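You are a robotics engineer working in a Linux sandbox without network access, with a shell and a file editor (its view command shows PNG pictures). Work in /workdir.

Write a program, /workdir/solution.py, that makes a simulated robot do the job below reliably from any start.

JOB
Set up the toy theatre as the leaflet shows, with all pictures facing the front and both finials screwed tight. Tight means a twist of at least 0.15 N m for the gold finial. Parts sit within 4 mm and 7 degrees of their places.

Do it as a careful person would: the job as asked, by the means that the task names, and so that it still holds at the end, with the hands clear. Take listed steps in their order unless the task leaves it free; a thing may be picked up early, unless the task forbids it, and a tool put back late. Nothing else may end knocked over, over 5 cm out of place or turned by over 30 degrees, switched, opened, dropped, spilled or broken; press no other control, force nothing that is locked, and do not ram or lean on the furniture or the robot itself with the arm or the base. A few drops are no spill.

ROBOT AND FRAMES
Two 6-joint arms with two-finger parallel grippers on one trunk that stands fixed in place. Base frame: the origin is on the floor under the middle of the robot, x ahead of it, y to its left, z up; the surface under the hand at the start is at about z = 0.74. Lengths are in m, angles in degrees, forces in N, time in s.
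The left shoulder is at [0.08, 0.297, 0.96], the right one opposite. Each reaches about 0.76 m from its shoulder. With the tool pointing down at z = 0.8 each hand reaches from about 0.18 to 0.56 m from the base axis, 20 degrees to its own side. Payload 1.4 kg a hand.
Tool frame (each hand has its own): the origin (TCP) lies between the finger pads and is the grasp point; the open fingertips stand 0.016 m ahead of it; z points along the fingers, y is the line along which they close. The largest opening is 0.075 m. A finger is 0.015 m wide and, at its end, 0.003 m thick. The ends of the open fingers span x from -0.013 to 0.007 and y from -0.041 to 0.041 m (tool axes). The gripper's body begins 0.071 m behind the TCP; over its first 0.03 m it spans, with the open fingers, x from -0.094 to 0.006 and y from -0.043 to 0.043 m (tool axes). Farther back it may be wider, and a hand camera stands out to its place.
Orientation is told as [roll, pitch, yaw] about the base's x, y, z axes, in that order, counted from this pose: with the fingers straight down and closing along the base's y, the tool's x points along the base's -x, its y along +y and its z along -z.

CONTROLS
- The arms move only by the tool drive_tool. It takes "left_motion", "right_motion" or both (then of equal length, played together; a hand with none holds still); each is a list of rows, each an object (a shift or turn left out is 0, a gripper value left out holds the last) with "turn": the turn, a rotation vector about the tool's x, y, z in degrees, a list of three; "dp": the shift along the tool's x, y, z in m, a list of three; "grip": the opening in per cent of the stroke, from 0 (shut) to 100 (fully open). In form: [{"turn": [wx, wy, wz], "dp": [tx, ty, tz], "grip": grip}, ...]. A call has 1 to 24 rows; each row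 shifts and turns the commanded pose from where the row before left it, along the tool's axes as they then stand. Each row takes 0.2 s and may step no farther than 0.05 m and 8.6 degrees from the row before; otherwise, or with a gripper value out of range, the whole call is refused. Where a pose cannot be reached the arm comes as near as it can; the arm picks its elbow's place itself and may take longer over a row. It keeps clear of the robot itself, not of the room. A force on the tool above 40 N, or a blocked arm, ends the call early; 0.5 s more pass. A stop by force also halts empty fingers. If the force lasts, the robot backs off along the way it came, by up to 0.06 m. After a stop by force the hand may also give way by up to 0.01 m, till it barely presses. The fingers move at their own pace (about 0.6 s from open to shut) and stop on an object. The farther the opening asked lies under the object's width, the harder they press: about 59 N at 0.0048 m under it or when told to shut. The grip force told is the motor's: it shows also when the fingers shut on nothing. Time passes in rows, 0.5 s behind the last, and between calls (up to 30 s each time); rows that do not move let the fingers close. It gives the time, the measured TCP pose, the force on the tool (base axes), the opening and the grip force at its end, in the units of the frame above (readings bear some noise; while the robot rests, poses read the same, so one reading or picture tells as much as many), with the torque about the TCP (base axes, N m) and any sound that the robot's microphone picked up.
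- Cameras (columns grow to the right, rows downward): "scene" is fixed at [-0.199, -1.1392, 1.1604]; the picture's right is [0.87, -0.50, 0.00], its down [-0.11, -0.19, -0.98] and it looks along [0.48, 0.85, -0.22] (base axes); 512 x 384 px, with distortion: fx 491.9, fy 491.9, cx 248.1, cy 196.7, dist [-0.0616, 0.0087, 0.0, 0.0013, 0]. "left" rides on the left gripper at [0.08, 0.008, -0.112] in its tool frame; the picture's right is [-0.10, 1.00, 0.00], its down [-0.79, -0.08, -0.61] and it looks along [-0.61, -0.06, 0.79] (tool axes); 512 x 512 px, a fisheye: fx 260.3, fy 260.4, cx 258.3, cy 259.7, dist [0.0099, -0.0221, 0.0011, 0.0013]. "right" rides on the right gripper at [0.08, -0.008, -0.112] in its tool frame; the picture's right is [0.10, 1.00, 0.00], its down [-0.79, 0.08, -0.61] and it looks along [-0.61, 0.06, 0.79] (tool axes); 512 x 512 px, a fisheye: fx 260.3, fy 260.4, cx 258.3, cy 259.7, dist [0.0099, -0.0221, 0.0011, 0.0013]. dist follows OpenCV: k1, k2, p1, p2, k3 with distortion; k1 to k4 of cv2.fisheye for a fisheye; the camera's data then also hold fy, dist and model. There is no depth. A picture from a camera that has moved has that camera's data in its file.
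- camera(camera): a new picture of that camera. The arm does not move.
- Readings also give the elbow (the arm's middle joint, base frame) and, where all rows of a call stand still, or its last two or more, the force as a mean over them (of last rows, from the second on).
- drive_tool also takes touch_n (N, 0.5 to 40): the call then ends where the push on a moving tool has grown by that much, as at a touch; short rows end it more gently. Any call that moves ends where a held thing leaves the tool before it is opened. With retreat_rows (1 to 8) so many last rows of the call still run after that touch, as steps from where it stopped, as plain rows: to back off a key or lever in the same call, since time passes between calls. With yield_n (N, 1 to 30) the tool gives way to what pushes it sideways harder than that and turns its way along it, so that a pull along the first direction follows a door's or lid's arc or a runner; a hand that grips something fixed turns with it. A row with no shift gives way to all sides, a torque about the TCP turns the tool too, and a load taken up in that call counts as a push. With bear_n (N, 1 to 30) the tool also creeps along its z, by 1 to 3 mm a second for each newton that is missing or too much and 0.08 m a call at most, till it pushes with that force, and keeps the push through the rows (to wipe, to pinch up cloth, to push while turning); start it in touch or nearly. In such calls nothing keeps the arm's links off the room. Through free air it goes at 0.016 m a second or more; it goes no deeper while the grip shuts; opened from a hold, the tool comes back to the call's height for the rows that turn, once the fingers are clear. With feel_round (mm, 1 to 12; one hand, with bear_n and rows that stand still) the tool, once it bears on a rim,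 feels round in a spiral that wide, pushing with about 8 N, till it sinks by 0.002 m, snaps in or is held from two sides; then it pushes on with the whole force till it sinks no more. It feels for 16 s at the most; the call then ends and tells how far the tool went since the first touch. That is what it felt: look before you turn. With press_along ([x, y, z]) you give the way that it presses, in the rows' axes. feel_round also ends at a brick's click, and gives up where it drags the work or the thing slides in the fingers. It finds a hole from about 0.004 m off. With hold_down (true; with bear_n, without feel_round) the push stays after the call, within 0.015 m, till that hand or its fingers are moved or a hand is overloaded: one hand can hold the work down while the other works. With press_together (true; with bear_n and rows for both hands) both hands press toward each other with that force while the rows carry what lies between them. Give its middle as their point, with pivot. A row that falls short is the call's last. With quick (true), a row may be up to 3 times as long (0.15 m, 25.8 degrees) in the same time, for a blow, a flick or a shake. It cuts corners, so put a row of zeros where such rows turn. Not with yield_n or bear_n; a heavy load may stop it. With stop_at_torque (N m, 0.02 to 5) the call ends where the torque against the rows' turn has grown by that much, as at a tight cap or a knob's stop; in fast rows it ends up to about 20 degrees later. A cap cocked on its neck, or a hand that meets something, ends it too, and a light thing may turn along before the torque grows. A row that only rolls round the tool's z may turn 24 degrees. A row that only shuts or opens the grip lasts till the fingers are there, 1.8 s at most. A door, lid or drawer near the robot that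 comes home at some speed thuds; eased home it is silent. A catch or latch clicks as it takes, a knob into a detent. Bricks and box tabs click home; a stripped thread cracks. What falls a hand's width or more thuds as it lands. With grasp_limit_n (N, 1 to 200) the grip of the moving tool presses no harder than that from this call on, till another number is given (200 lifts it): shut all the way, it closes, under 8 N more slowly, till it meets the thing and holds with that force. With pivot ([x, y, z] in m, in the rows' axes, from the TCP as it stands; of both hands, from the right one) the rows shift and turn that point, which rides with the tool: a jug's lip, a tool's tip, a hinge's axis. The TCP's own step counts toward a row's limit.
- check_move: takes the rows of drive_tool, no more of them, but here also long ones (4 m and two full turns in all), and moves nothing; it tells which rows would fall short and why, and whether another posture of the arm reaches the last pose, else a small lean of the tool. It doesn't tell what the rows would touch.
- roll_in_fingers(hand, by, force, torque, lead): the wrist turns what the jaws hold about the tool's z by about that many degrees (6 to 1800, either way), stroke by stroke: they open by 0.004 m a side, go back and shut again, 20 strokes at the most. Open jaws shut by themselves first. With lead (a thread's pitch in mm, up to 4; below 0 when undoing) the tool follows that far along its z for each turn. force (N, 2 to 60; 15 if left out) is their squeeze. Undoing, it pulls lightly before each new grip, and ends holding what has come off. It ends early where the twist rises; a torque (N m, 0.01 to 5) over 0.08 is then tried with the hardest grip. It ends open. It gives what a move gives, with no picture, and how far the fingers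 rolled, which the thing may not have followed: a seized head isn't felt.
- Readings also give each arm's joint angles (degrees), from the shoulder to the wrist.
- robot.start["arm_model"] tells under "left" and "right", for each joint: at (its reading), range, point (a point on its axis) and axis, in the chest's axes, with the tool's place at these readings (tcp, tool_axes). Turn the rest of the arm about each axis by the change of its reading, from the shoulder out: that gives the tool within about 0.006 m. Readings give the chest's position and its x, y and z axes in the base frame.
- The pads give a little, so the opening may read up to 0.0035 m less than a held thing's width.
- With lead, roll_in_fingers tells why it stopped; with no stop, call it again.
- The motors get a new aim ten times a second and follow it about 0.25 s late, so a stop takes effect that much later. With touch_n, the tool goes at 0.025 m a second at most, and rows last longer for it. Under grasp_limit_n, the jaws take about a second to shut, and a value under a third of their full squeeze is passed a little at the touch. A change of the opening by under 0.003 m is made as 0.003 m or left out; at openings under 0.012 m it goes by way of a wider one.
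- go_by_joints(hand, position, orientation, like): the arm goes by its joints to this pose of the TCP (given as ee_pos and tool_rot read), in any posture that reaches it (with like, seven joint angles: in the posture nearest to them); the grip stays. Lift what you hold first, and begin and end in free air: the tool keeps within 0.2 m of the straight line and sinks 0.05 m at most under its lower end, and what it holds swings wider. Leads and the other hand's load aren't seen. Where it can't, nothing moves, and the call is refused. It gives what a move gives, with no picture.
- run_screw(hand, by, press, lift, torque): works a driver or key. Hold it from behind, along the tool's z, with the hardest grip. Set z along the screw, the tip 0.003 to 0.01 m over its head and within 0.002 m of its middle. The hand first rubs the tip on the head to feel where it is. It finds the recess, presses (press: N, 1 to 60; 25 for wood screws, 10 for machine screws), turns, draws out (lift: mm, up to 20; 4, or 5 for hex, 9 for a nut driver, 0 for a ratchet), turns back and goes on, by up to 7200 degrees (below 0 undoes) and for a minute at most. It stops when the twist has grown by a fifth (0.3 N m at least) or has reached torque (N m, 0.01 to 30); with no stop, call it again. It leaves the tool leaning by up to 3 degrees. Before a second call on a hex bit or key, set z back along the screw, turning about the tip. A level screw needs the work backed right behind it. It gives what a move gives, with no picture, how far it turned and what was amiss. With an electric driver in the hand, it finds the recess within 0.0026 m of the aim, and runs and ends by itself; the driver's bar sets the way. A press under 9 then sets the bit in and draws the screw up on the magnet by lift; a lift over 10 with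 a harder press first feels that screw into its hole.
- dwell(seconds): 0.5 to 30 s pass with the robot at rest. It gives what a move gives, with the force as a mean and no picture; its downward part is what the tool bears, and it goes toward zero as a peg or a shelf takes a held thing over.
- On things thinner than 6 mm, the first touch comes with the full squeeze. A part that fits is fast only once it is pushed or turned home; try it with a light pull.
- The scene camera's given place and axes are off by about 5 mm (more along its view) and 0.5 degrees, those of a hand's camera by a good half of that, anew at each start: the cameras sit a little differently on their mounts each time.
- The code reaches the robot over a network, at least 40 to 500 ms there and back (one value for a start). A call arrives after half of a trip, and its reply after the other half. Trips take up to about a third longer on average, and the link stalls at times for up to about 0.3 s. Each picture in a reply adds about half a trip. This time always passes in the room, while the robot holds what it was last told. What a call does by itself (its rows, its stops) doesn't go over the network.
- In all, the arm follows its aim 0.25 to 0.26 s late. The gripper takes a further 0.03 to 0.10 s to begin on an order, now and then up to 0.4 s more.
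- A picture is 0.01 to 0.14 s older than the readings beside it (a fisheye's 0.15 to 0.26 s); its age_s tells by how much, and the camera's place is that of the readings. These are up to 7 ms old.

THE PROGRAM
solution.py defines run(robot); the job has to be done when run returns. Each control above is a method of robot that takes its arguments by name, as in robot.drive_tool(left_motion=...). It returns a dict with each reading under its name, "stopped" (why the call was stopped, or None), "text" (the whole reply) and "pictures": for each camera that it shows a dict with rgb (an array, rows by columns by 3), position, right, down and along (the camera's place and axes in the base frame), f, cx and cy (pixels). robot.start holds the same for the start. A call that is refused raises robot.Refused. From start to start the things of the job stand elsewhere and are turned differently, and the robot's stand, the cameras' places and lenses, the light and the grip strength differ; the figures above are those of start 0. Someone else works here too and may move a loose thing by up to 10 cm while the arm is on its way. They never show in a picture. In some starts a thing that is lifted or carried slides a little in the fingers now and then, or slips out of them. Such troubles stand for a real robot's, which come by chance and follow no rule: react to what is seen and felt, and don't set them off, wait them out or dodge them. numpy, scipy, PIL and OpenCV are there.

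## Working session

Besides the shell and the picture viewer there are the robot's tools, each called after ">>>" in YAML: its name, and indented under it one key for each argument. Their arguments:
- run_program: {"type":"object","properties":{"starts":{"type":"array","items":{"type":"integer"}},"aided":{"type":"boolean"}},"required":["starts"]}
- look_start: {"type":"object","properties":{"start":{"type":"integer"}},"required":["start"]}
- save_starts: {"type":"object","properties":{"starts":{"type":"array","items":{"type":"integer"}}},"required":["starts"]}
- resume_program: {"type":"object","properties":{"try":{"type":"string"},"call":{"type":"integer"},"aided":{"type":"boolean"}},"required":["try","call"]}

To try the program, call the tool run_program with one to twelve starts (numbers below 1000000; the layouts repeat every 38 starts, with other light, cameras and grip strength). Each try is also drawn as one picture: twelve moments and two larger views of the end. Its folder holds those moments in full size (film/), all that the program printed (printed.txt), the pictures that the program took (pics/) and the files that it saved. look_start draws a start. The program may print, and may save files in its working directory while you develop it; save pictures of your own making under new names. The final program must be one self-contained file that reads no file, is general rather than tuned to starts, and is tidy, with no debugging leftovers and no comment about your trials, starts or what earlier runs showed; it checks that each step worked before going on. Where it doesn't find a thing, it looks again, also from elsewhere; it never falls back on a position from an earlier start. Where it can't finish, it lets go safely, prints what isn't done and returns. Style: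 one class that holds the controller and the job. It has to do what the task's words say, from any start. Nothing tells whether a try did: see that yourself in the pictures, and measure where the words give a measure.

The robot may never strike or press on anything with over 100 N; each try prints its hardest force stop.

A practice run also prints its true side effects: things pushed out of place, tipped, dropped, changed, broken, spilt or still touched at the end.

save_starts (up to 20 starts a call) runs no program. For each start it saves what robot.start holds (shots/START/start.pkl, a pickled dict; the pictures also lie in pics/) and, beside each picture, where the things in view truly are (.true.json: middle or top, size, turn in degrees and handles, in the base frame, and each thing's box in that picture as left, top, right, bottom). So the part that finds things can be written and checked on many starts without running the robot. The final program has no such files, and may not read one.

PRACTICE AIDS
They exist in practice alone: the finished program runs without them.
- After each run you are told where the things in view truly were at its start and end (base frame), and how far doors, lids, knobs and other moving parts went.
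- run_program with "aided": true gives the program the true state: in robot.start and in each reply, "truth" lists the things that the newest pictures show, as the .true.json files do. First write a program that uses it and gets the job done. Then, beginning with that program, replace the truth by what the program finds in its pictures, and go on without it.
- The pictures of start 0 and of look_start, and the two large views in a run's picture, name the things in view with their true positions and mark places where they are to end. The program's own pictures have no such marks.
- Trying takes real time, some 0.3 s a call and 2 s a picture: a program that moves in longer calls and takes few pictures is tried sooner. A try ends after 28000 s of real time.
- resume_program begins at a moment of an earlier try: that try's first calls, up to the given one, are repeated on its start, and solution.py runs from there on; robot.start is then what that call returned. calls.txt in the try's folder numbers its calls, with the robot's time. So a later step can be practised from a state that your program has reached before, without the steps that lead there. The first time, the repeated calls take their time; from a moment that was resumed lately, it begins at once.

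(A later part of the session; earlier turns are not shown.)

View /workdir/tmp/m.png

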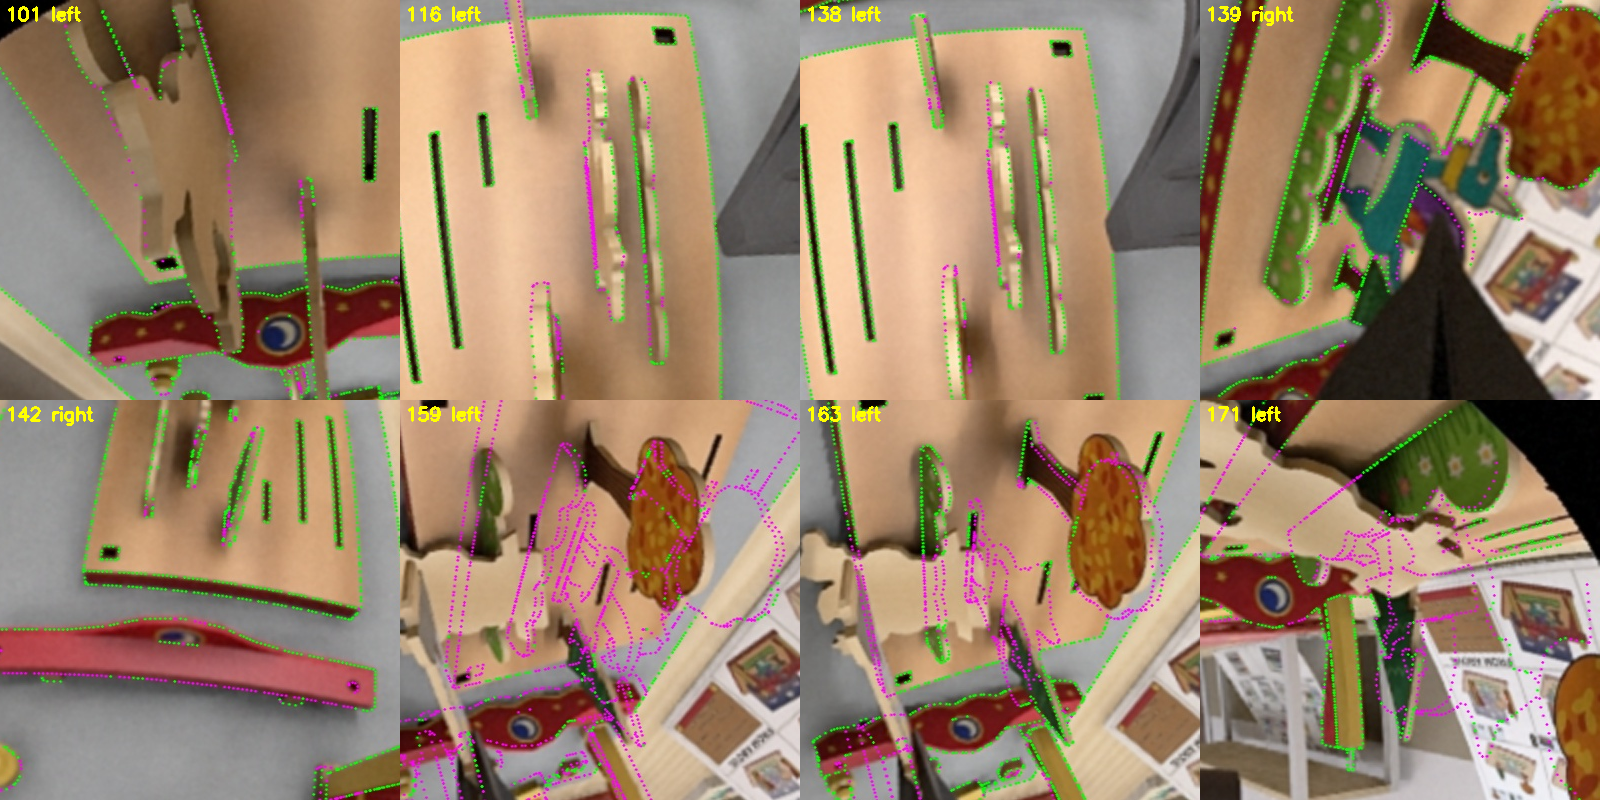

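```bash
cd /workdir
cp -r dev dev_ctx13_backup; cat dev/find.py; cat dev/plan.py
```

```text
from arm import *


# ---------------------------------------------------------------- searching pictures

def likeness(colours, paints):
    """How much the colours look like these paints, from 0 to 1; shade and sheen count less than hue."""
    miss, tones = tone(colours) - TONES[paints], TONES[paints]
    vivid, ray = length(tones[..., :2]), unit(tones[..., :2] + 1e-6)
    paler = np.sum(miss[..., :2] * ray, -1) / (0.05 + 0.22 * vivid)
    other = (miss[..., 0] * ray[..., 1] - miss[..., 1] * ray[..., 0]) / (0.05 + 0.07 * vivid)
    return (1 + (paler ** 2 + other ** 2 + (miss[..., 2] / 0.35) ** 2) / 6) ** -3 * (paints != PAINT['unknown'])


def resting(model, up):
    """The model's pose with this side up, its middle over the origin and its lowest point at height 0."""
    axes = Rotation.align_vectors([Z], [up])[0].as_matrix()
    skin = model.skin @ axes.T
    return pose(-np.r_[(axes @ model.middle)[:2], skin[:, 2].min()], axes)


def stencil(model, rest):
    """Points that are seen from above on the resting model, their paints, and points on the floor around it."""
    skin = apply(rest, model.skin)
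    pitch = max(2 * MM, np.sqrt(np.prod(np.ptp(skin, axis=0)[:2]) / 160))
    low, high = skin.min(0) - 3 * pitch, skin.max(0) + 3 * pitch
    grid = np.mgrid[low[0]:high[0]:pitch, low[1]:high[1]:pitch, 0:1].reshape(3, -1).T
    rays = unit(grid - 2 * Z)
    face, depth = cast(2 * Z, rays, apply(rest, model.faces))
    apart = cKDTree(skin[:, :2]).query(grid[:, :2])[0]
    rim = grid[(face < 0) & (apart > 5 * MM) & (apart < 5 * MM + 1.2 * pitch)]
    return (2 * Z + rays * depth[:, None])[face >= 0], model.paints[face[face >= 0]], rim[::len(rim) // 40 + 1]


def backdrop(view, nodes):
    """The view at half size: its colours, how well the known things explain them, and the points of these that it shows."""
    grid = np.mgrid[0:view.rgb.shape[0]:2, 0:view.rgb.shape[1]:2].transpose(1, 2, 0)[..., ::-1] + 0.0
    colours = view.rgb[::2, ::2]
    _, behind, depths = (each.reshape(grid.shape[:2]) for each in look_along(view, grid.reshape(-1, 2), nodes))
    explained = np.max([likeness(colours, np.roll(behind, step, axis)) for step in (-1, 1) for axis in (0, 1)], 0)
    return Thing(view=view, colours=colours, explained=explained,
                 floors=world(view.eye)[:3, 3] + to_rays(view, grid) * depths[..., None],
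                 clear=in_picture(view, grid) & (behind != PAINT['hand']) & (depths < 0.55))


def suggest(back, model, ups, turns, most):
    """Poses at which the model, lying on the known things, would explain colours that these don't explain."""
    view, floors, origin = back.view, back.floors, world(back.view.eye)[:3, 3]
    own = np.unique(model.paints)
    evidence = np.stack([(likeness(back.colours, paint) - back.explained) * back.clear for paint in own] + [0.0 * back.clear])
    evidence[own.size] = -np.maximum(evidence[np.flatnonzero(own != PAINT['board'])].max(0), 0)
    evidence = ndimage.gaussian_filter(evidence, (0, 0.8, 0.8))
    evidence[:, [0, -1]] = evidence[:, :, [0, -1]] = 0
    scored = []
    for up in ups:
        rest = resting(model, up)
        points, paints, rim = stencil(model, rest)
        layers = np.r_[np.searchsorted(own, paints), np.full(len(rim), own.size)]
        weights = np.r_[np.full(len(points), 1 / len(points)), np.full(len(rim), 0.8 / len(rim))]
        main = np.bincount(layers[:len(points)], paints != PAINT['board']).argmax()
        anchors = points[layers[:len(points)] == main]
        anchors = anchors[len(anchors) // 8::len(anchors) // 4 + 1]
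        pitch = max(3 * MM, model.radius / 16)
        seeds = floors[(evidence[main] > 0.25) & (floors[..., 2] < TABLE_HEIGHT + 0.035)]
        seeds = seeds[thin_out(seeds[:, :2], pitch)][:, None]
        seeds = seeds + (origin - seeds) * anchors[:, 2:] / (origin[2] - seeds[..., 2:])
        for turn in turns if len(seeds) else ():
            middles = (seeds - anchors @ spin(turn * Z).T).reshape(-1, 3)
            poses = pose(middles[thin_out(middles, pitch)], spin(turn * Z))
            cells = to_pixels(view, apply(inverse(world(view.eye)) @ poses, np.r_[points, rim])) / 2
            cells = np.clip(np.round(cells).astype(int), 0, np.array(floors.shape[1::-1]) - 1)
            scores = evidence[layers, cells[..., 1], cells[..., 0]] @ weights
            scored += [(scores[k], id(up), poses[k] @ rest) for k in np.argsort(-scores)[:4] if scores[k] > 0.1]
    chosen = []
    for score, kind, place in sorted(scored, key=lambda each: -each[0]):
        if len(chosen) < most and not any(kind == other and alike(model, place, taken, 0.5) for _, other, taken in chosen):
            chosen.append((score, kind, place))
    return [(score, place) for score, _, place in chosen]


def alike(model, first, second, within):
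    """Whether the model fills the same space at two poses, within this share of its size."""
    apart = cKDTree(apply(first, model.skin)).query(apply(second, model.skin[::8]))[0]
    return np.percentile(apart, 95) < within * (0.3 * model.radius + 0.015)


def shows(result, node, share=0.4):
    """Whether a fit found the node's outline, as far as the pictures should show it."""
    return result.count[node.name] < 25 or result.share[node.name] > share


def agreement(views, nodes, node):
    """How much of the node the pictures should show, and how well the colours match its paints at each spot."""
    seen, matches = [], [np.zeros(1)]
    for view in views:
        pixels = project(view, apply(world(node), node.model.skin[::3]))
        pixels = pixels[thin_out(pixels, 3)]
        inside = pixels[in_picture(view, pixels)]
        owners, paints, _ = look_along(view, inside, nodes)
        own = (owners == [each is node for each in nodes].index(True)) & (paints != PAINT['unknown'])
        seen.append(own.sum() / len(pixels))
        if own.any():
            matches.append(likeness(sample(view.rgb, inside[None, own])[0], paints[own]))
    return max(seen), np.concatenate(matches)


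def hover(nodes, points):
    """How far the points would have to sink to meet any of the nodes."""
    origin = points.mean(0) + 2 * Z
    depths = cast(origin, unit(points - origin), np.concatenate([apply(world(node), node.model.faces) for node in nodes]))[1]
    return (depths - length(points - origin)).min()


def weigh(views, nodes, model, place):
    """Fits the model to the views from this place on: how well it shows there (about 1 at best), and its pose then."""
    trial = frame('trial', None, place, model)
    for shift, turn, rounds in ((6, 8, 3), (2, 4, 2)):
        result = fit(views, nodes + [trial], [trial], [(trial, spread_about(trial, shift, turn))], rounds)
        count, share = result.count['trial'], result.share['trial']
        if share < 0.2:
            return 0.0, trial.pose
    seen, colours = agreement(views, nodes + [trial], trial)
    skin = apply(trial.pose, model.skin)
    unlikely = 25 * max(0, TABLE_HEIGHT - skin[:, 2].min()) + 20 * np.clip(hover(nodes, skin[::5]) - 3 * MM, 0, 0.01)
    return share * count / (count + 8) + 0.6 * colours.mean() - 0.5 * max(0, 0.5 - seen) - unlikely, trial.pose


def sightings(backs, nodes, guide, ups):
    """The different poses at which the views seem to show the guide, with their scores."""
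    views, turns = [back.view for back in backs], np.arange(0, 360, 10) * DEG
    guesses = [(*guess, back.view) for back in backs for guess in suggest(back, guide, ups, turns, 6)]
    found = []
    for worth, place, view in sorted(guesses, key=lambda each: -each[0])[:24]:
        sight = world(view.eye)[:3, 3] - apply(place, guide.middle)
        for raised in (place, shifted(place, 0.016 * sight / sight[2]))[:2 if worth > 0.3 else 1]:
            if not any(score > 1 and alike(guide, raised, taken, 0.15) for score, taken in found):
                found.append(weigh(views, nodes, guide, raised))
    found.sort(key=lambda each: -each[0])
    return [(score, place) for k, (score, place) in enumerate(found)
            if score > 0.4 and not any(alike(guide, place, taken, 0.1) for _, taken in found[:k])]


def readings_of(views, nodes, part, place):
    """The scores and the poses of the likeliest ways in which the part can be turned at this place."""
    def colours(trial):
        return np.sum(np.minimum(agreement(views, nodes + [trial], trial)[1], 0.45) - 0.15)

    trials = [frame('trial', None, place @ mixup, part.model) for mixup in part.mixups]
    return [weigh(views, nodes, part.model, trial.pose) for trial in sorted(trials, key=colours)[-3:]]


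def clash(first, first_place, second, second_place):
    """Whether two parts would fill the same space."""
    apart = cKDTree(apply(first_place, first.model.skin)).query(apply(second_place, second.model.skin))[0]
    return (apart < 4 * MM).sum() > 0.3 * min(len(first.model.skin), len(second.model.skin))
from find import *


# ---------------------------------------------------------------- grips

PAD = MM * np.array([(-3, 14.5), (4, 14.5), (-7, 8), (3, 8), (-12, 1), (2, 1), (-14, -6), (0, -6)])  # tool x, z
EDGE_HOLDS = {  # where a cutout that lies flat has parallel edges: closing axis, width, middle (y, z)
    'flower bank': [(2, 29, (0, 14.5)), (2, 26, (-55, 23))], 'creature': [(1, 43, (0, 26)), (1, 51, (0, 5))],
    'pine tree': [(1, 12, (0, 22)), (1, 45, (0, 29))], 'oak tree': [(1, 15, (0, 40)), (1, 68, (0, 78))],
    'tower': [(1, 28, (0, 45)), (1, 28, (0, 80))], 'mountain': [(2, 41, (56, 30)), (2, 61, (8, 30))], 'night sky': [],
}


def holds_of(part):
    """Where the part can be held (mm): closing axis, width, middles, how far past these the fingertips may go,
    an extra cost for a less sure hold, and whether the part is round there, about its z."""
    def hold(axis, width, middles, depths, cost=0, round_=False):
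        return axis, width, np.array(middles), depths, cost, round_

    def line(x, y, *zs):
        return [(x, y, z) for z in zs]

    if part.kind == 'cutout':
        face = part.model.skin[part.model.skin[:, 0] < -1.9 * MM] * (0, 1, 1)
        face = face[np.argsort(-cKDTree(face).query_ball_point(face, 8 * MM, return_length=True), kind='stable')]
        return [hold(0, 4, face[thin_out(face, 0.006 + part.model.radius / 8)] / MM, [9])] + [
            hold(axis, width, [(0, *middle)], [1.5]) for axis, width, middle in EDGE_HOLDS[part.name]]
    if part.kind == 'post':
        inward, heights, depths = -np.sign(part.place[1, 3]), (24, 50, 80, 110, 130), (2.5, 5.5, 11)
        column = [hold(0, 16, line(0, 0, *heights), depths), hold(1, 16, line(2, 0, *heights), [2.5])]
        ends = [hold(axis, 9.6, line(0, 0, 3.5), [3], 1) for axis in (0, 1)] + [hold(0, 6, line(0, 0, 156.5), [4], 1, True)]
        return column + ends + [hold(1, width, line(0, (width - 16) / 2 * inward, z), depths, 3.5)
                                for width, z in ((27.5, 26), (23, 58), (40.6, 133))]
    if part.kind == 'arch':
        ys = (-75, -45, -20, 0, 20, 45, 75)
        return [hold(0, 24, [(-2, y, 4) for y in ys], [4, 9]), hold(0, 4, [(-12, y, 21 - abs(y) / 5) for y in ys[2:5]], [7]),
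                hold(2, 8, [(3, y, 4) for y in ys], [8])]
    return [hold(0, 24, line(0, 0, 8), [2.5], 0, True)]


def make_grips(part):
    """All poses of the tool, in the part's axes, in which it can hold the part, with their widths, costs and middles,
    and whether the part would roll into line between the fingers there."""
    tree, found = cKDTree(part.model.skin), []
    angles = np.arange(0, 360, 15)[:, None] * DEG
    for axis, width, middles, depths, cost, round_ in holds_of(part):
        axes = spin(angles * np.eye(3)[axis]) @ np.roll(np.eye(3), axis - 1, 0)
        axes = np.concatenate([axes, axes * (-1, -1, 1)])
        if round_:
            axes = axes[axes[:, 2, 2] < (-0.45 if part.kind == 'finial' else 0.3)]
            axes = (spin(angles[:12 if part.kind == 'finial' else 24] * Z)[:, None] @ axes).reshape(-1, 3, 3)
        middles = np.repeat(middles, len(axes), 0).reshape(-1, len(axes), 3) * MM
        tools = np.concatenate([pose(middles + (depth - 16) * MM * axes[:, :, 2], axes).reshape(-1, 4, 4) for depth in depths])
        middles = np.tile(middles.reshape(-1, 3), (len(depths), 1))
        pads = [np.insert(PAD, 1, side * width * MM / 2, 1) for side in (1, -1)]
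        touch = np.sort([(tree.query(apply(tools, pad), distance_upper_bound=2.3 * MM)[0] < 1).mean(1) for pad in pads], 0)
        touch = 0.6 * touch[0] + 0.4 * touch[1]
        some = np.flatnonzero(touch > (0.45 if width == 4 else 0))
        balls = gripper_balls((width + 5) * MM)
        some = some[(tree.query(apply(tools[some], balls[:, :3]), distance_upper_bound=0.04)[0] > balls[:, 3]
                     + np.where(balls[:, 2] < -0.055, 5 * MM, 0)).all(1)]
        strain = (length((tools[some, :3, 3] - part.model.middle) * (1, 1, 0.3)) / 0.075) ** 2 * max(1, len(part.model.skin) / 3200)
        found.append((tools[some], np.full(len(some), width * MM), cost + 1.5 * (1 - touch[some]) ** 2 + strain,
                      middles[some], np.full(len(some), not round_ and cost < 2)))
    return Thing(**dict(zip(('poses', 'widths', 'costs', 'middles', 'rolls'), map(np.concatenate, zip(*found)))))


def handle_grips(hand):
    """The poses of the tool, in the board's axes, in which it can hold the handle on its side."""
    tilts = np.tile((0, -15, -30), 3)[:, None] * DEG
    axes = spin(tilts * Y) @ TOOL_DOWN
    middles = np.repeat([(x, HANDLE_Y * hand.side, -0.008) for x in (-0.07, -0.03, 0.01)], 3, 0)
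    return Thing(poses=pose(middles - 0.013 * axes[:, :, 2], axes), widths=np.full(9, 0.0105), costs=-tilts[:, 0])


def shortlist(hand, grips, costs, most):
    """The cheapest of the hand's grips that differ from each other, as holds."""
    order = np.argsort(costs)[:np.isfinite(costs).sum()]
    tools = grips.poses[order]
    order = order[thin_out(np.c_[tools[:, :3, 3] / 0.04, 1.5 * tools[:, :3, 2], tools[:, :3, 1]], 1)]
    return [Thing(hand=hand, index=k, pose=grips.poses[k], width=grips.widths[k]) for k in order[:most]]


def way_out(tools):
    """The direction in which open fingers leave these poses: backward and upward, without brushing what is between them."""
    return unit(0.7 * (Z - tools[..., :3, 1] * tools[..., 2:3, 1]) - tools[..., :3, 2])


def grip_costs(hand, part, grips, place, room, slack, skew=np.eye(4)):
    """What each grip costs with the part at this place, with the fingers opened by the slack on either side.

    The cost is infinite where the arm can't reach the grip, leave it and lift it, or has no room to."""
    tools = place @ skew @ grips.poses
    costs = np.full(len(tools), np.inf)
    near = np.flatnonzero((to_joints(hand, tools)[1] > -8 * DEG) & (tools[:, 2, 2] < 0.3))
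    itself, margin = cKDTree(apply(place, part.model.skin)), min(2.5 * MM, slack - 2 * MM)
    for width in np.unique(grips.widths[near]):
        some = near[grips.widths[near] == width]
        out = way_out(tools[some])
        stops = np.array([shifted(tools[some], shift) for shift in (0, 0.016 * out, 0.04 * out, 0.025 * Z)])
        joints, spare = joints_for(hand, stops)
        spare, gaps, parting = spare.min(0), np.full(len(some), 1.0), np.zeros(len(some))
        gripper = gripper_balls(min(width + 2 * slack, 0.075))
        for k in range(len(stops)):
            free = np.flatnonzero((spare > 2 * DEG) & (gaps > margin))
            middles, radii = arm_balls(hand, joints[k, free], stops[k, free], gripper)
            gaps[free] = np.minimum(gaps[free], gaps_in(room, middles, radii, 4 * MM))
            if k < 3:
                parting[free] = (itself.query(middles, distance_upper_bound=0.06)[0] - radii).min(1)
                gaps[free] *= parting[free] > 0.5 * MM
        costs[some] = np.where((spare > 2 * DEG) & (gaps > margin), grips.costs[some] + 2.5 * np.exp(-spare / (6 * DEG))
                               + 3 * np.exp(-np.maximum(gaps, 0) / (4 * MM)) + 0.6 * (parting < 0.01), np.inf)
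    return costs


def holds_agree(first, second, model):
    """Whether each gripper, opened, can come straight to its hold on the model while the other has its own."""
    for still, moving in ((first, second), (second, first)):
        shut, opened = gripper_balls(still.width), gripper_balls(min(moving.width + 0.02, 0.075))
        middles = apply(moving.pose @ pose(-np.arange(0, 0.05, 0.015)[:, None] * Z), opened[:, :3])
        if gaps_between(middles, opened[:, 3], (apply(still.pose, shut[:, :3])[None], shut[:, 3])).min() < 0.01:
            return False
        if (cKDTree(model.skin).query(middles[1:], distance_upper_bound=0.04)[0] < opened[:, 3]).any():
            return False
    return True
```

```bash
cd /workdir; cat dev/kit.py | cut -c1-220
```

```text
from see import *


# ---------------------------------------------------------------- the kit (mm)
# Stage axes: origin in the middle of its top, x away from the audience, y to the audience's left, z up.
# The board's axes are those that the stage has where it is delivered.

SLOTS = {  # the slot in the stage (x, y, length) and the rack on the board (x, y)
    'flower bank': ((-50, 0, 84), (-137, 250)),
    'creature': ((-26, -2, 52), (-83, 250)),
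    'pine tree': ((-2, -72, 20), (-27, 200)),
    'oak tree': ((-2, 58, 28), (-27, 300)),
    'tower': ((22, -42, 38), (-30, -285)),
    'mountain': ((46, 0, 110), (31, 250)),
    'night sky': ((70, 0, 140), (89, 250)),
}
POST_HOLES = {'left post': (-70, 100), 'right post': (-70, -100)}
HANDLE_Y = 374 * MM


def around(middle, half):
    return middle - half, middle + half


def stage_model():
    openings = [(x, y, 2.2, length / 2) for (x, y, length), _ in SLOTS.values()]
    openings += [(x, y, 5.1, 5.1) for x, y in POST_HOLES.values()]
    return shape(box((-84, 84), (-114, 114), (-18, 0), 'red', 'wood'),
                 *[box(around(x, a), around(y, b), (0, 0.02), 'hole') for x, y, a, b in openings])


def board_model():
    solids = [box((-175, 125), (-380, 380), (-24, -18), 'board')]
    solids += [box((-85, 35), around(y, 4), (-18, 0), 'rack', 'wood') for y in (-374, 374)]
    for (_, _, length), (x, y) in SLOTS.values():
        solids += [box(around(x, 8), around(y, length / 2 + 8), (-18, -8), 'rack', 'wood'),
                   box(around(x, 2.4), around(y, length / 2), (-8, -7.98), 'rock')]
    for y in (-230, -320):
        solids += [box(around(75, 11), around(y, 11), (-18, -6), 'rack', 'wood'),
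                   box(around(75, 5.1), around(y, 5.1), (-6, -5.98), 'rock')]
    solids += [box(around(x, 6), (-181, -162), (-18, 2), 'rack', 'wood') for x in (-95, 45)]
    return shape(*solids, pitch=4 * MM)


def over_board(points, margin):
    """Which points, given in the board's axes, lie this far within its outline."""
    return (np.abs(points[..., :2] - (-0.025, 0)) < np.array([0.15, 0.38]) - margin).all(-1)


def table_model():
    return shape(box((-230, 600), (-800, 800), (-50, -24), 'table', exact=False))


def leaflet_model():
    """Origin in the middle of its foot; it leans back on a stand."""
    return shape(prism([(0, 0), (125, 269), (126, 268.5), (1, 0)], 1, -210, 210, 'paper'), pitch=6 * MM)


def mirrored(*half):
    """A whole outline from the y, z pairs of its left half."""
    half = np.reshape(half, (-1, 2))
    return np.r_[half, (half[::-1] * (-1, 1))[half[::-1, 0] != 0]]


CUTOUTS = {  # painted patches as y, z pairs from the middle of the tab's lower edge
    'flower bank': [('green', (70, 10, 69, 22, 65, 30, 56, 35, 47, 33, 40.5, 26, 35, 29.5, 26, 31, 18, 29, 13, 24.5,
                               7, 28, 0, 29, -8, 28, -14, 24.5, -19, 30, -28, 32, -36, 30, -41, 27, -46, 34, -55, 37,
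                               -64, 33, -69, 23, -70, 10))],
    'creature': [('ply', (21, 17, 21.5, 34.5, 27, 37, 30, 44, 29.5, 52, 24, 57, 28, 63, 34, 64, 34, 72, 44, 73, 45.5, 79,
                          30, 87.5, 26.5, 88, 22, 99, 18.5, 88, 15, 85, 12, 77, 6, 85, -4, 88.5, -18, 89, -14.5, 75, -9, 73.5,
                          -9, 66, -14.5, 66, -17, 62, -30.5, 66, -26.5, 77, -28.5, 86, -37.5, 90, -45, 86, -47.5, 78, -37, 60,
                          -30, 55, -29.5, 44, -24, 35, -21, 17)),
                 ('bark', mirrored(37, 10, 32, 17)),
                 ('teal', (19, 17, 21, 34.5, 10.5, 34.5, 12, 17)),
                 ('teal', (25, 41, 25, 55, -17, 56, -18, 60.5, -29, 62, -33, 68, -38.5, 68, -34, 59, -25, 55, -29, 48, -28, 41,
                           -23, 35.5, -23.5, 29, -19.5, 17, -12, 17, -12, 23, -6.5, 31, -7, 34.5, -16, 35.5, -5, 40, 12, 42)),
                 ('purple', (11.5, 56, 10.5, 71, 5, 83, -5, 87, -17, 88, -13, 76, -8, 74, -7.5, 56))],
    'pine tree': [('pine', mirrored(22.5, 28, 13, 48.3, 19.5, 48.3, 10.5, 68, 15.5, 68, 0, 107)),
                  ('bark', mirrored(15, 10, 6, 16, 6, 28))],
    'oak tree': [('orange', mirrored(0, 60, 9, 62.5, 21, 61, 30, 65.5, 34.5, 76, 33, 84, 29.5, 89, 29, 97, 24, 103.5,
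                                     15, 106.5, 9, 112.5, 0, 115)),
                 ('bark', mirrored(20, 10, 9.5, 17, 7, 40, 9, 62))],
    'tower': [('rock', mirrored(27, 10, 23, 23, 14, 33)), ('wall', mirrored(14, 33, 14, 92)),
              ('red', mirrored(19, 92, 0, 127))],
    'mountain': [('purple', (90, 10, 90, 45, 72, 62, 56, 50, 30, 78, 8, 60, -18, 90, -50, 54, -69, 72, -90, 50, -90, 10))],
    'night sky': [('dusk', mirrored(92, 10, 92, 138)), ('night', mirrored(92, 75, 92, 138))],
}


def cutout_model(name):
    """Origin in the middle of the tab's lower edge; the picture faces -x."""
    half = SLOTS[name][0][2] / 2 - 0.3
    patches = [('ply', mirrored(half - 1.5, 0, half, 1.5, half, 10))] + CUTOUTS[name]
    return shape(*[prism(outline, 0, -2 - 0.01 * layer, 2 - 0.01 * layer, 'ply', (paint, 'ply'), paint != 'night')
                   for layer, (paint, outline) in enumerate(patches)])


def post_model(side):
    """Origin under the peg; the curtain is flush with the front and points to the middle of the stage."""
    curtain = np.array([(8, 13), (20.5, 13), (18.3, 40), (12.7, 61), (31.7, 121), (33.6, 146.5), (8, 146.5)])
    return shape(box((-8, 8), (-8, 8), (12, 146.5), 'gold'), box((-4.8, 4.8), (-4.8, 4.8), (0, 12), 'ply'),
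                 loft(ring(3, 146.5, sides=8), ring(3, 165, sides=8), 'steel'),
                 prism(curtain * (-side, 1), 0, -8, -4, 'red'))


def arch_model():
    """Origin under the bar, midway between its holes; the fascia faces -x."""
    ys = np.linspace(0, 114, 13)
    hem = np.c_[ys, -11 - 5 * np.abs(np.sin(ys * np.pi / 38))]
    return shape(box((-10, 10), (-114, 114), (0, 8), 'red'),
                 prism(mirrored(*hem.ravel(), 114, 8, 62, 8, 40, 15, 20, 28, 0, 33), 0, -14, -10, 'red'),
                 prism(ring(12.5, 0, (0, 13))[:, :2], 0, -14.02, -9.98, 'unknown', exact=False),
                 *[loft(ring(3.3, -0.02, (0, y), 8), ring(3.3, 8.02, (0, y), 8), 'hole') for y in (-100, 100)])


def finial_model():
    """Origin in the middle of its foot."""
    profile = [(12.2, 0), (12.2, 11.5), (5.5, 15.5), (8.1, 20.5), (4.4, 26)]
    return shape(*[loft(ring(*low), ring(*high), 'gold') for low, high in zip(profile, profile[1:])], pitch=2 * MM)


def make_parts():
    """The parts in the order of the leaflet.

    Each has its usual places on the board (homes), its place on the stage, how deep it goes in there, the parts
    that are under its feet there (bearers), and the sides that can be up when it is put aside (rests).
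    To be searched for, it has a shape (guide), the sides of that which can be up, and the turns that it is
    easily mistaken by (mixups)."""
    def part(name, kind, model, homes, place, foot, depth, rests, ups, guide=None, mixups=(), bearers=()):
        return Thing(name=name, kind=kind, model=model, homes=homes, place=place, depth=depth * MM, bearers=bearers,
                     feet=np.outer((1, -1), foot * MM * Y), rests=rests, ups=ups, guide=guide or model,
                     mixups=np.array([np.eye(4), *mixups]), parent=None, pose=None, grips=None, done=False)

    def at(*place, turn=0):
        return pose(np.array(place) * MM, spin(turn * DEG * Z))

    column = shape(box((-8, 8), (-8, 8), (12, 146.5), 'gold'))
    turns = [end @ at(0, 0, 0, turn=turn) for end in (np.eye(4), pose(158.5 * MM * Z, TOOL_DOWN)) for turn in range(0, 360, 45)]
    cutouts = [part(name, 'cutout', cutout_model(name), [at(*rack, -18)], at(x, y, -10), width / 2, 10, [-X, X], [-X, X])
               for name, ((x, y, width), rack) in SLOTS.items()]
    posts = [part(name, 'post', post_model(np.sign(y)), [at(75, -275 + 45 * np.sign(y), -18)], at(x, y, -12), 5, 12,
                  [X, -X, -np.sign(y) * Y], [X], column, turns[1:]) for name, (x, y) in POST_HOLES.items()]
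    leanings = [spin(tilt * DEG * Y) @ Z for tilt in (-35, -90, 90, 150)]
    arch = part('arch', 'arch', arch_model(), [at(-25, -172, 2, turn=-90)], at(-70, 0, 136), 100, 17, leanings[:1], leanings,
                bearers=posts)
    finial = finial_model()
    finials = [part(post.name.replace('post', 'finial'), 'finial', finial, [], post.place @ at(0, 0, 156), 0, 9, [Z], [Z, X],
                    bearers=[post, arch]) for post in posts[::-1]]
    return cutouts + posts + [arch] + finials
```

```bash
cd /workdir; cat dev/see.py
```

```text
from contextlib import contextmanager, suppress
from types import SimpleNamespace as Thing

import cv2
import numpy as np
from scipy import ndimage
from scipy.optimize import least_squares
from scipy.spatial import cKDTree
from scipy.spatial.distance import cdist
from scipy.spatial.transform import Rotation

MM, DEG = 1e-3, np.pi / 180
X, Y, Z = np.eye(3)
TOOL_DOWN = np.diag([-1.0, 1, -1])
TABLE_HEIGHT = 0.74


# ---------------------------------------------------------------- poses

def spin(vectors):
    """The rotation matrices of rotation vectors."""
    vectors = np.asarray(vectors, float)
    if vectors.ndim == 1:
        return cv2.Rodrigues(vectors)[0]
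    return Rotation.from_rotvec(vectors.reshape(-1, 3)).as_matrix().reshape(*vectors.shape, 3)


def spin_of(matrices):
    return Rotation.from_matrix(matrices.reshape(-1, 3, 3)).as_rotvec().reshape(matrices.shape[:-1])


def pose(place=(0, 0, 0), axes=np.eye(3)):
    result = np.zeros((*np.broadcast_shapes(np.shape(place)[:-1], axes.shape[:-2]), 4, 4))
    result[..., :3, :3], result[..., :3, 3], result[..., 3, 3] = axes, place, 1
    return result


def inverse(poses):
    axes = np.swapaxes(poses[..., :3, :3], -1, -2)
    return pose(-(axes @ poses[..., :3, 3:])[..., 0], axes)


def apply(poses, points):
    shift = poses[..., :3, 3] if poses.ndim == 2 else poses[..., None, :3, 3]
    return np.asarray(points, float) @ np.swapaxes(poses[..., :3, :3], -1, -2) + shift


def nudge(poses, twists):
    """The poses shifted and turned in their own axes."""
    return poses @ pose(twists[..., :3], spin(twists[..., 3:]))


def twist_to(poses, goals):
    steps = inverse(poses) @ goals
    return np.concatenate([steps[..., :3, 3], spin_of(steps[..., :3, :3])], -1)


def turned(vectors):
    return pose(axes=spin(vectors))


def shifted(poses, shifts):
    return pose(poses[..., :3, 3] + shifts, poses[..., :3, :3])


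def length(vectors):
    return np.linalg.norm(vectors, axis=-1)


def unit(vectors):
    return vectors / (length(vectors)[..., None] + 1e-12)


def spread(shift, turn):
    """A pose's uncertainty from standard deviations in mm and degrees."""
    return np.diag(np.r_[np.ones(3) * shift * MM, np.ones(3) * turn * DEG])


def spread_flat(shift, turn):
    """The same for a thing that can only slide on a level top."""
    return spread(shift, turn)[:, [0, 1, 5]]


# ---------------------------------------------------------------- solids

PAINTS = {  # as they look where the board is an even grey of 135
    'unknown': (128, 128, 128), 'table': (185, 160, 126), 'board': (135, 135, 135), 'wood': (197, 147, 103),
    'rack': (91, 64, 38), 'hole': (19, 10, 5), 'ply': (165, 138, 100), 'hand': (36, 33, 31), 'red': (140, 38, 39),
    'gold': (153, 120, 48), 'steel': (120, 118, 115), 'green': (56, 72, 25), 'purple': (43, 27, 59),
    'orange': (120, 61, 9), 'pine': (18, 47, 22), 'teal': (19, 67, 61), 'bark': (39, 18, 7), 'rock': (61, 56, 50),
    'wall': (107, 101, 92), 'dusk': (87, 64, 63), 'night': (35, 36, 72), 'paper': (190, 190, 190),
}
PAINT = {name: index for index, name in enumerate(PAINTS)}


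def triangulate(outline):
    """Index triples that cover a simple polygon."""
    def turn(a, b, c):
        return (b[0] - a[0]) * (c[..., 1] - a[1]) - (b[1] - a[1]) * (c[..., 0] - a[0])
    left = list(range(len(outline)))
    if cv2.contourArea(outline.astype(np.float32), True) < 0:
        left.reverse()
    triples = []
    while len(left) > 2:
        for k in range(len(left)):
            ear = [left[k - 2], left[k - 1], left[k]]
            a, b, c = outline[ear]
            rest = outline[[i for i in left if i not in ear]].reshape(-1, 2)
            if turn(a, b, c) > 0 and not ((turn(a, b, rest) >= 0) & (turn(b, c, rest) >= 0)
                                          & (turn(c, a, rest) >= 0)).any():
                break
        triples.append(ear)
        left.remove(ear[1])
    return triples


def loft(first, second, paint, caps=None, outline=None, exact=True):
    """A solid between two rings of points (mm); its edges are measured in pictures only if exact."""
    first, second = np.array(first, float) * MM, np.array(second, float) * MM
    count = len(first)
    fan = triangulate(outline) if outline is not None else [(0, k, k + 1) for k in range(1, count - 1)]
    after = np.roll(np.arange(count), -1)
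    faces = np.concatenate([first[np.array(fan)], second[np.array(fan)],
                            np.stack([first, first[after], second[after]], 1),
                            np.stack([first, second[after], second], 1)])
    caps = caps or (paint, paint)
    paints = np.repeat([PAINT[caps[0]], PAINT[caps[1]], PAINT[paint]], [len(fan), len(fan), 2 * count])
    edges = np.concatenate([np.stack(pair, 1) for pair in
                            ((first, first[after]), (second, second[after]), (first, second))])
    return faces, paints, edges if exact else edges[:0]


def prism(outline, axis, low, high, paint, caps=None, exact=True):
    outline = np.array(outline, float).reshape(-1, 2)
    return loft(np.insert(outline, axis, low, 1), np.insert(outline, axis, high, 1), paint, caps, outline, exact)


def box(xs, ys, zs, paint, top=None, exact=True):
    return prism([(xs[0], ys[0]), (xs[1], ys[0]), (xs[1], ys[1]), (xs[0], ys[1])], 2, *zs, paint,
                 (paint, top or paint), exact)


def ring(radius, z, middle=(0, 0), sides=16):
    angles = np.arange(sides) * 2 * np.pi / sides
    return np.c_[middle[0] + radius * np.cos(angles), middle[1] + radius * np.sin(angles), np.full(sides, z)]


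def thin_out(points, pitch):
    """Indices that keep one point in each cell of a grid."""
    return np.sort(np.unique(np.round(points / pitch) @ np.pi ** np.arange(points.shape[1]), return_index=True)[1])


def shape(*solids, pitch=2.5 * MM):
    """Joins solids into a model: faces, points with directions along the edges, and points all over its skin."""
    faces, paints, edges = (np.concatenate(each) for each in zip(*solids))
    counts = np.maximum(1, np.round(length(edges[:, 1] - edges[:, 0]) / pitch)).astype(int)
    share = np.concatenate([(np.arange(n) + 0.5) / n for n in counts] + [[]])[:, None]
    edges = np.repeat(edges, counts, 0)
    points = edges[:, 0] * (1 - share) + edges[:, 1] * share
    areas = length(np.cross(faces[:, 1] - faces[:, 0], faces[:, 2] - faces[:, 0])) / 2
    corners = np.repeat(faces, np.ceil(areas / (1.5 * MM) ** 2).astype(int) * (areas < 0.02), 0)
    mixes = np.random.default_rng(0).dirichlet((1, 1, 1), len(corners))
    skin = np.r_[faces.reshape(-1, 3), points, np.einsum('ni,nij->nj', mixes, corners)]
    middle = (skin.min(0) + skin.max(0)) / 2
    return Thing(faces=faces, paints=paints, points=points, runs=unit(edges[:, 1] - edges[:, 0]),
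                 skin=skin[thin_out(skin, 2.5 * MM)], middle=middle, radius=length(skin - middle).max())


def cast(origin, rays, faces):
    """The nearest face (-1: none) and its distance along each ray."""
    corners = faces - origin
    walls = np.cross(corners, np.roll(corners, -1, 1))
    volume = np.sum(corners[:, 0] * walls[:, 1], 1)
    walls = (walls * np.sign(volume)[:, None, None]).astype(np.float32)
    nearest, depth = np.full(len(rays), -1), np.full(len(rays), 9.0)
    for start in range(0, len(rays), 2000):
        some = rays[start:start + 2000].astype(np.float32)
        inside = (some @ walls[:, 0].T > 0) & (some @ walls[:, 1].T >= 0) & (some @ walls[:, 2].T >= 0)
        ray, face = np.divmod(np.flatnonzero(inside), len(faces))
        far = np.abs(volume[face]) / np.sum(some[ray] * walls[face].sum(1), 1)
        order = np.argsort(-far)
        nearest[start + ray[order]], depth[start + ray[order]] = face[order], far[order]
    return nearest, depth


# ---------------------------------------------------------------- frames and pictures

def frame(name, parent, place, model=None):
    """A node of the scene: its pose in its parent's axes, and what it looks like."""
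    return Thing(name=name, parent=parent, pose=place, model=model)


def world(node):
    return node.pose if node.parent is None else world(node.parent) @ node.pose


def attach(node, parent):
    node.parent, node.pose = parent, inverse(world(parent)) @ world(node)


@contextmanager
def supposing(*changes):
    """Lets nodes stand elsewhere for a while; each change is a node, its parent and its pose."""
    before = [(node, node.parent, node.pose) for node, _, _ in changes]
    for node, parent, place in changes:
        node.parent, node.pose = parent, place
    yield
    for node, parent, place in before:
        node.parent, node.pose = parent, place


def frozen(node):
    return frame(node.name, None, world(node), node.model)


def spread_about(node, shift, turn, pivot=None):
    """A node's uncertainty along and about the axes of a pose; if none is given, upright ones in its middle."""
    local = inverse(world(node)) @ (pose(apply(world(node), node.model.middle)) if pivot is None else pivot)
    axes = local[:3, :3]
    return np.block([[axes, np.cross(local[:3, 3], axes.T).T], [0 * axes, axes]]) @ spread(shift, turn)


def tone(rgb):
    """Two hues that shading doesn't change, and the brightness."""
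    red, green, blue = np.moveaxis(np.log(np.maximum(rgb, 0) + 12.0), -1, 0)
    return np.stack([red - green, blue - green, 0.2 * (red + green + blue)], -1)


TONES = tone(np.array(list(PAINTS.values()), float))


def make_view(picture, eye, blinds=()):
    """A picture taken from the frame 'eye', with its colours balanced on the grey of the board."""
    view = Thing(eye=eye, blinds=list(blinds), rgb=cv2.GaussianBlur(picture['rgb'].astype(np.float32), (0, 0), 0.6),
                 focal=np.array([picture['f'], picture['fy']]), centre=np.array([picture['cx'], picture['cy']]),
                 lens=np.r_[picture['dist'][3::-1], 1.0])
    spots = np.mgrid[0.2:0.72:0.015, -0.5:0.5:0.015, TABLE_HEIGHT:1].reshape(3, -1).T
    pixels = project(view, spots)
    colours = sample(view.rgb, pixels[None])[0][in_picture(view, pixels, 20)]
    greys = colours[(colours.max(1) < 1.22 * colours.min(1)) & (colours.min(1) > 70)]
    if len(greys) > 40:
        view.rgb *= 135 / np.median(greys, 0)
    return view


def to_pixels(view, points):
    """Pixels of points given in the camera's axes (fisheye)."""
    radius = np.hypot(points[..., 0], points[..., 1]) + 1e-12
    angle = np.arctan2(radius, points[..., 2])
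    return points[..., :2] * (angle * np.polyval(view.lens, angle ** 2) / radius)[..., None] * view.focal + view.centre


def project(view, points):
    return to_pixels(view, apply(inverse(world(view.eye)), points))


def to_rays(view, pixels):
    """World directions of pixels."""
    flat = (pixels - view.centre) / view.focal
    radius = np.linalg.norm(flat, axis=-1, keepdims=True)
    angle = radius
    for _ in range(6):
        angle = radius / np.polyval(view.lens, np.minimum(angle, 1.4) ** 2)
    return np.concatenate([unit(flat) * np.sin(angle), np.cos(angle)], -1) @ world(view.eye)[:3, :3].T


def in_picture(view, pixels, margin=4):
    return ((pixels > margin) & (pixels < np.array(view.rgb.shape[1::-1]) - 1 - margin)).all(-1) & (
        np.linalg.norm(pixels - view.centre, axis=-1) < 1.08 * view.focal[0] - margin)


def sample(image, pixels):
    pixels = pixels.astype(np.float32)
    return cv2.remap(image, pixels[..., 0], pixels[..., 1], cv2.INTER_CUBIC, borderMode=cv2.BORDER_REPLICATE)


def look_along(view, pixels, nodes):
    """What the model shows at these pixels: the index of the node (-1: none), the paint and the distance."""
    origin, rays = world(view.eye)[:3, 3], to_rays(view, pixels)
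    owners, paints, depths = np.full(len(rays), -1), np.full(len(rays), PAINT['unknown']), np.full(len(rays), 9.0)
    for index, node in enumerate(nodes + view.blinds):
        place = world(node)
        middle = apply(place, node.model.middle) - origin
        some = np.flatnonzero(middle @ middle - np.maximum(rays @ middle, 0) ** 2 < node.model.radius ** 2)
        if len(some):
            face, depth = cast(origin, rays[some], apply(place, node.model.faces))
            nearer = depth < depths[some]
            some = some[nearer]
            owners[some], paints[some], depths[some] = index, node.model.paints[face[nearer]], depth[nearer]
    return owners, paints, depths


def outlines(view, nodes, wanted):
    """The visible points of the wanted nodes' edges at which two different paints meet."""
    found = []
    for node in wanted:
        points = apply(inverse(world(view.eye)) @ world(node), node.model.points)
        runs = node.model.runs @ (inverse(world(view.eye)) @ world(node))[:3, :3].T
        pixels = to_pixels(view, points)
        along = to_pixels(view, points + MM * runs) - pixels
        keep = np.flatnonzero(in_picture(view, pixels) & (np.linalg.norm(along, axis=1) > 0.12))
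        found.append((np.full(len(keep), [n is node for n in nodes].index(True)), node.model.points[keep],
                      pixels[keep], unit(along[keep, ::-1] * (1, -1)), np.linalg.norm(points[keep], axis=1)))
    owner, points, pixels, normals, depth = (np.concatenate(each) for each in zip(*found))
    owners, paints, depths = (each.reshape(2, -1) for each in
                              look_along(view, np.r_[pixels - 0.6 * normals, pixels + 0.6 * normals], nodes))
    own = (owners == owner) & (np.abs(depths - depth) < 0.006 + 0.03 * depth)
    hidden = (depths < depth - 0.003) & ~own
    keep = np.flatnonzero(own.any(0) & ~hidden.any(0) & (paints[0] != paints[1]))
    keep = keep[thin_out(np.c_[pixels[keep] / 2.5, paints[:, keep].T], 1)]
    return Thing(view=view, owner=owner[keep], points=points[keep], pixels=pixels[keep], normals=normals[keep],
                 paints=paints[:, keep], nodes=nodes)


def find_steps(marks, reach, most=5):
    """Searches the picture across each outline point for steps in colour like the expected one."""
    offsets = np.arange(-reach - 2, reach + 2.1, 0.5)
    lines = marks.pixels[:, None] + offsets[:, None] * marks.normals[:, None]
    along = marks.normals[:, None, ::-1] * (1, -1)
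    colours = sum(sample(marks.view.rgb, lines + side * along) for side in (-1, 0, 1)) / 3
    light = np.maximum(colours, 0) ** 1.5
    slope = light[:, 4:-2] - light[:, 2:-4]
    slope = np.linalg.norm(slope - 0.6 * slope.mean(-1, keepdims=True), axis=-1)
    before, here, after = slope[:, :-2], slope[:, 1:-1], slope[:, 2:]
    peak = (here > before) & (here >= after)
    places = offsets[4:-4] + 0.25 * peak * (after - before) / (2 * here - before - after + 1e-9)
    tones = tone(colours)
    seen = tones[:, 7:-1] - tones[:, 1:-7]
    expected = (TONES[marks.paints[1]] - TONES[marks.paints[0]])[:, None]
    shaded = expected + np.clip(seen - expected, -0.2, 0.2) * Z
    size = np.linalg.norm(seen, axis=-1)
    alike = np.clip(np.sum(unit(seen) * unit(shaded), -1), 0, 1) ** 2
    alike[(marks.paints == PAINT['unknown']).any(0)] = 0.5
    enough = np.clip(0.3 * np.linalg.norm(expected, axis=-1), 0.08, 0.3)
    merit = peak * alike * size ** 2 / (size ** 2 + enough ** 2) * in_picture(marks.view, lines[:, 4:-4], 1)
    best = np.argsort(-merit, 1)[:, :most]
    return np.take_along_axis(places, best, 1), np.take_along_axis(merit, best, 1)


def offsets_of(all_marks):
    """How far across its edge each outline point now lies from where it was marked (pixels)."""
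    result = []
    for marks in all_marks:
        back = inverse(world(marks.view.eye))
        poses = np.array([back @ world(node) for node in marks.nodes])[marks.owner]
        points = np.einsum('nij,nj->ni', poses[:, :3, :3], marks.points) + poses[:, :3, 3]
        result.append(np.sum((to_pixels(marks.view, points) - marks.pixels) * marks.normals, 1))
    return np.concatenate(result)


def fit(views, nodes, wanted, free, rounds=3):
    """Moves the free frames, given as (node, uncertainty), till the wanted nodes' outlines lie on the pictures' edges.

    Returns for each wanted node the number of its outline points and the share of them that was found."""
    starts = [node.pose for node, _ in free]
    ends = np.cumsum([doubt.shape[1] for _, doubt in free])

    def place(values):
        for (node, doubt), start, some in zip(free, starts, np.split(values, ends[:-1])):
            node.pose = nudge(start, doubt @ some)

    values, unity = np.zeros(ends[-1]), np.eye(ends[-1])
    chance = np.random.default_rng(0)
    covariance = unity
    for round_ in range(rounds):
        all_marks = [outlines(view, nodes, wanted) for view in views]
        owner = np.concatenate([marks.owner for marks in all_marks])
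        found = np.zeros(len(owner), bool)
        if len(owner) == 0:
            break
        slopes = []
        for step in unity:
            place(values + 0.01 * step)
            slopes.append(offsets_of(all_marks) / 0.01)
        slopes = np.array(slopes).T
        doubt = np.linalg.norm(slopes, axis=1) * 0.25 ** round_
        reach = int(np.clip(2.5 * np.percentile(doubt, 85), 3, 45))
        steps, merits = (np.concatenate(each) for each in zip(*(find_steps(marks, reach) for marks in all_marks
                                                                if len(marks.owner))))

        def settle(change, widths):
            for width in widths:
                misses = steps - (slopes @ change)[:, None]
                weights = merits * np.exp(-0.5 * (misses / width) ** 2)
                total = weights.sum(1)
                trust = total / (total + 0.1) * np.minimum(1, total + 0.3) / (2 * width) ** 2
                normal = slopes.T @ (trust[:, None] * slopes) + unity
                pull = slopes.T @ (trust * np.sum(weights * misses, 1) / (total + 1e-9))
                change = change + np.linalg.solve(normal, pull - values - change)
            return weights.max(1).sum() - np.sum((values + change) ** 2), change, normal, misses

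        tries = [(0 * values, reach / 2), (0 * values, 1.5)]
        if round_ == 0 and reach > 4:
            guesses = chance.normal(size=(1500, len(values)))
            some = chance.permutation(len(steps))[:300]
            misses = steps[some] - (guesses @ slopes[some].T)[..., None]
            worth = np.max(merits[some] * np.exp(-0.5 * (misses / (reach / 8 + 1)) ** 2), -1).sum(1)
            tries += [(guess, reach / 8 + 1) for guess in guesses[np.argsort(-worth)[:10]]]
        _, change, normal, misses = max((settle(guess, np.geomspace(width, 0.8, 12)) for guess, width in tries),
                                        key=lambda each: each[0])
        values, covariance = values + change, np.linalg.inv(normal)
        place(values)
        found = ((np.abs(misses) < 1.2) & (merits > 0.15)).any(1)
    by_view = np.split(found, np.cumsum([len(marks.owner) for marks in all_marks])[:-1])
    mine = {node.name: owner == [n is node for n in nodes].index(True) for node in wanted}
    return Thing(count={name: int(own.sum()) for name, own in mine.items()},
                 share={name: float(found[own].sum() / max(1, own.sum())) for name, own in mine.items()},
                 by_view=[(len(some), some.sum() / max(1, len(some))) for some in by_view],
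                 covariance=covariance, values=values)
```

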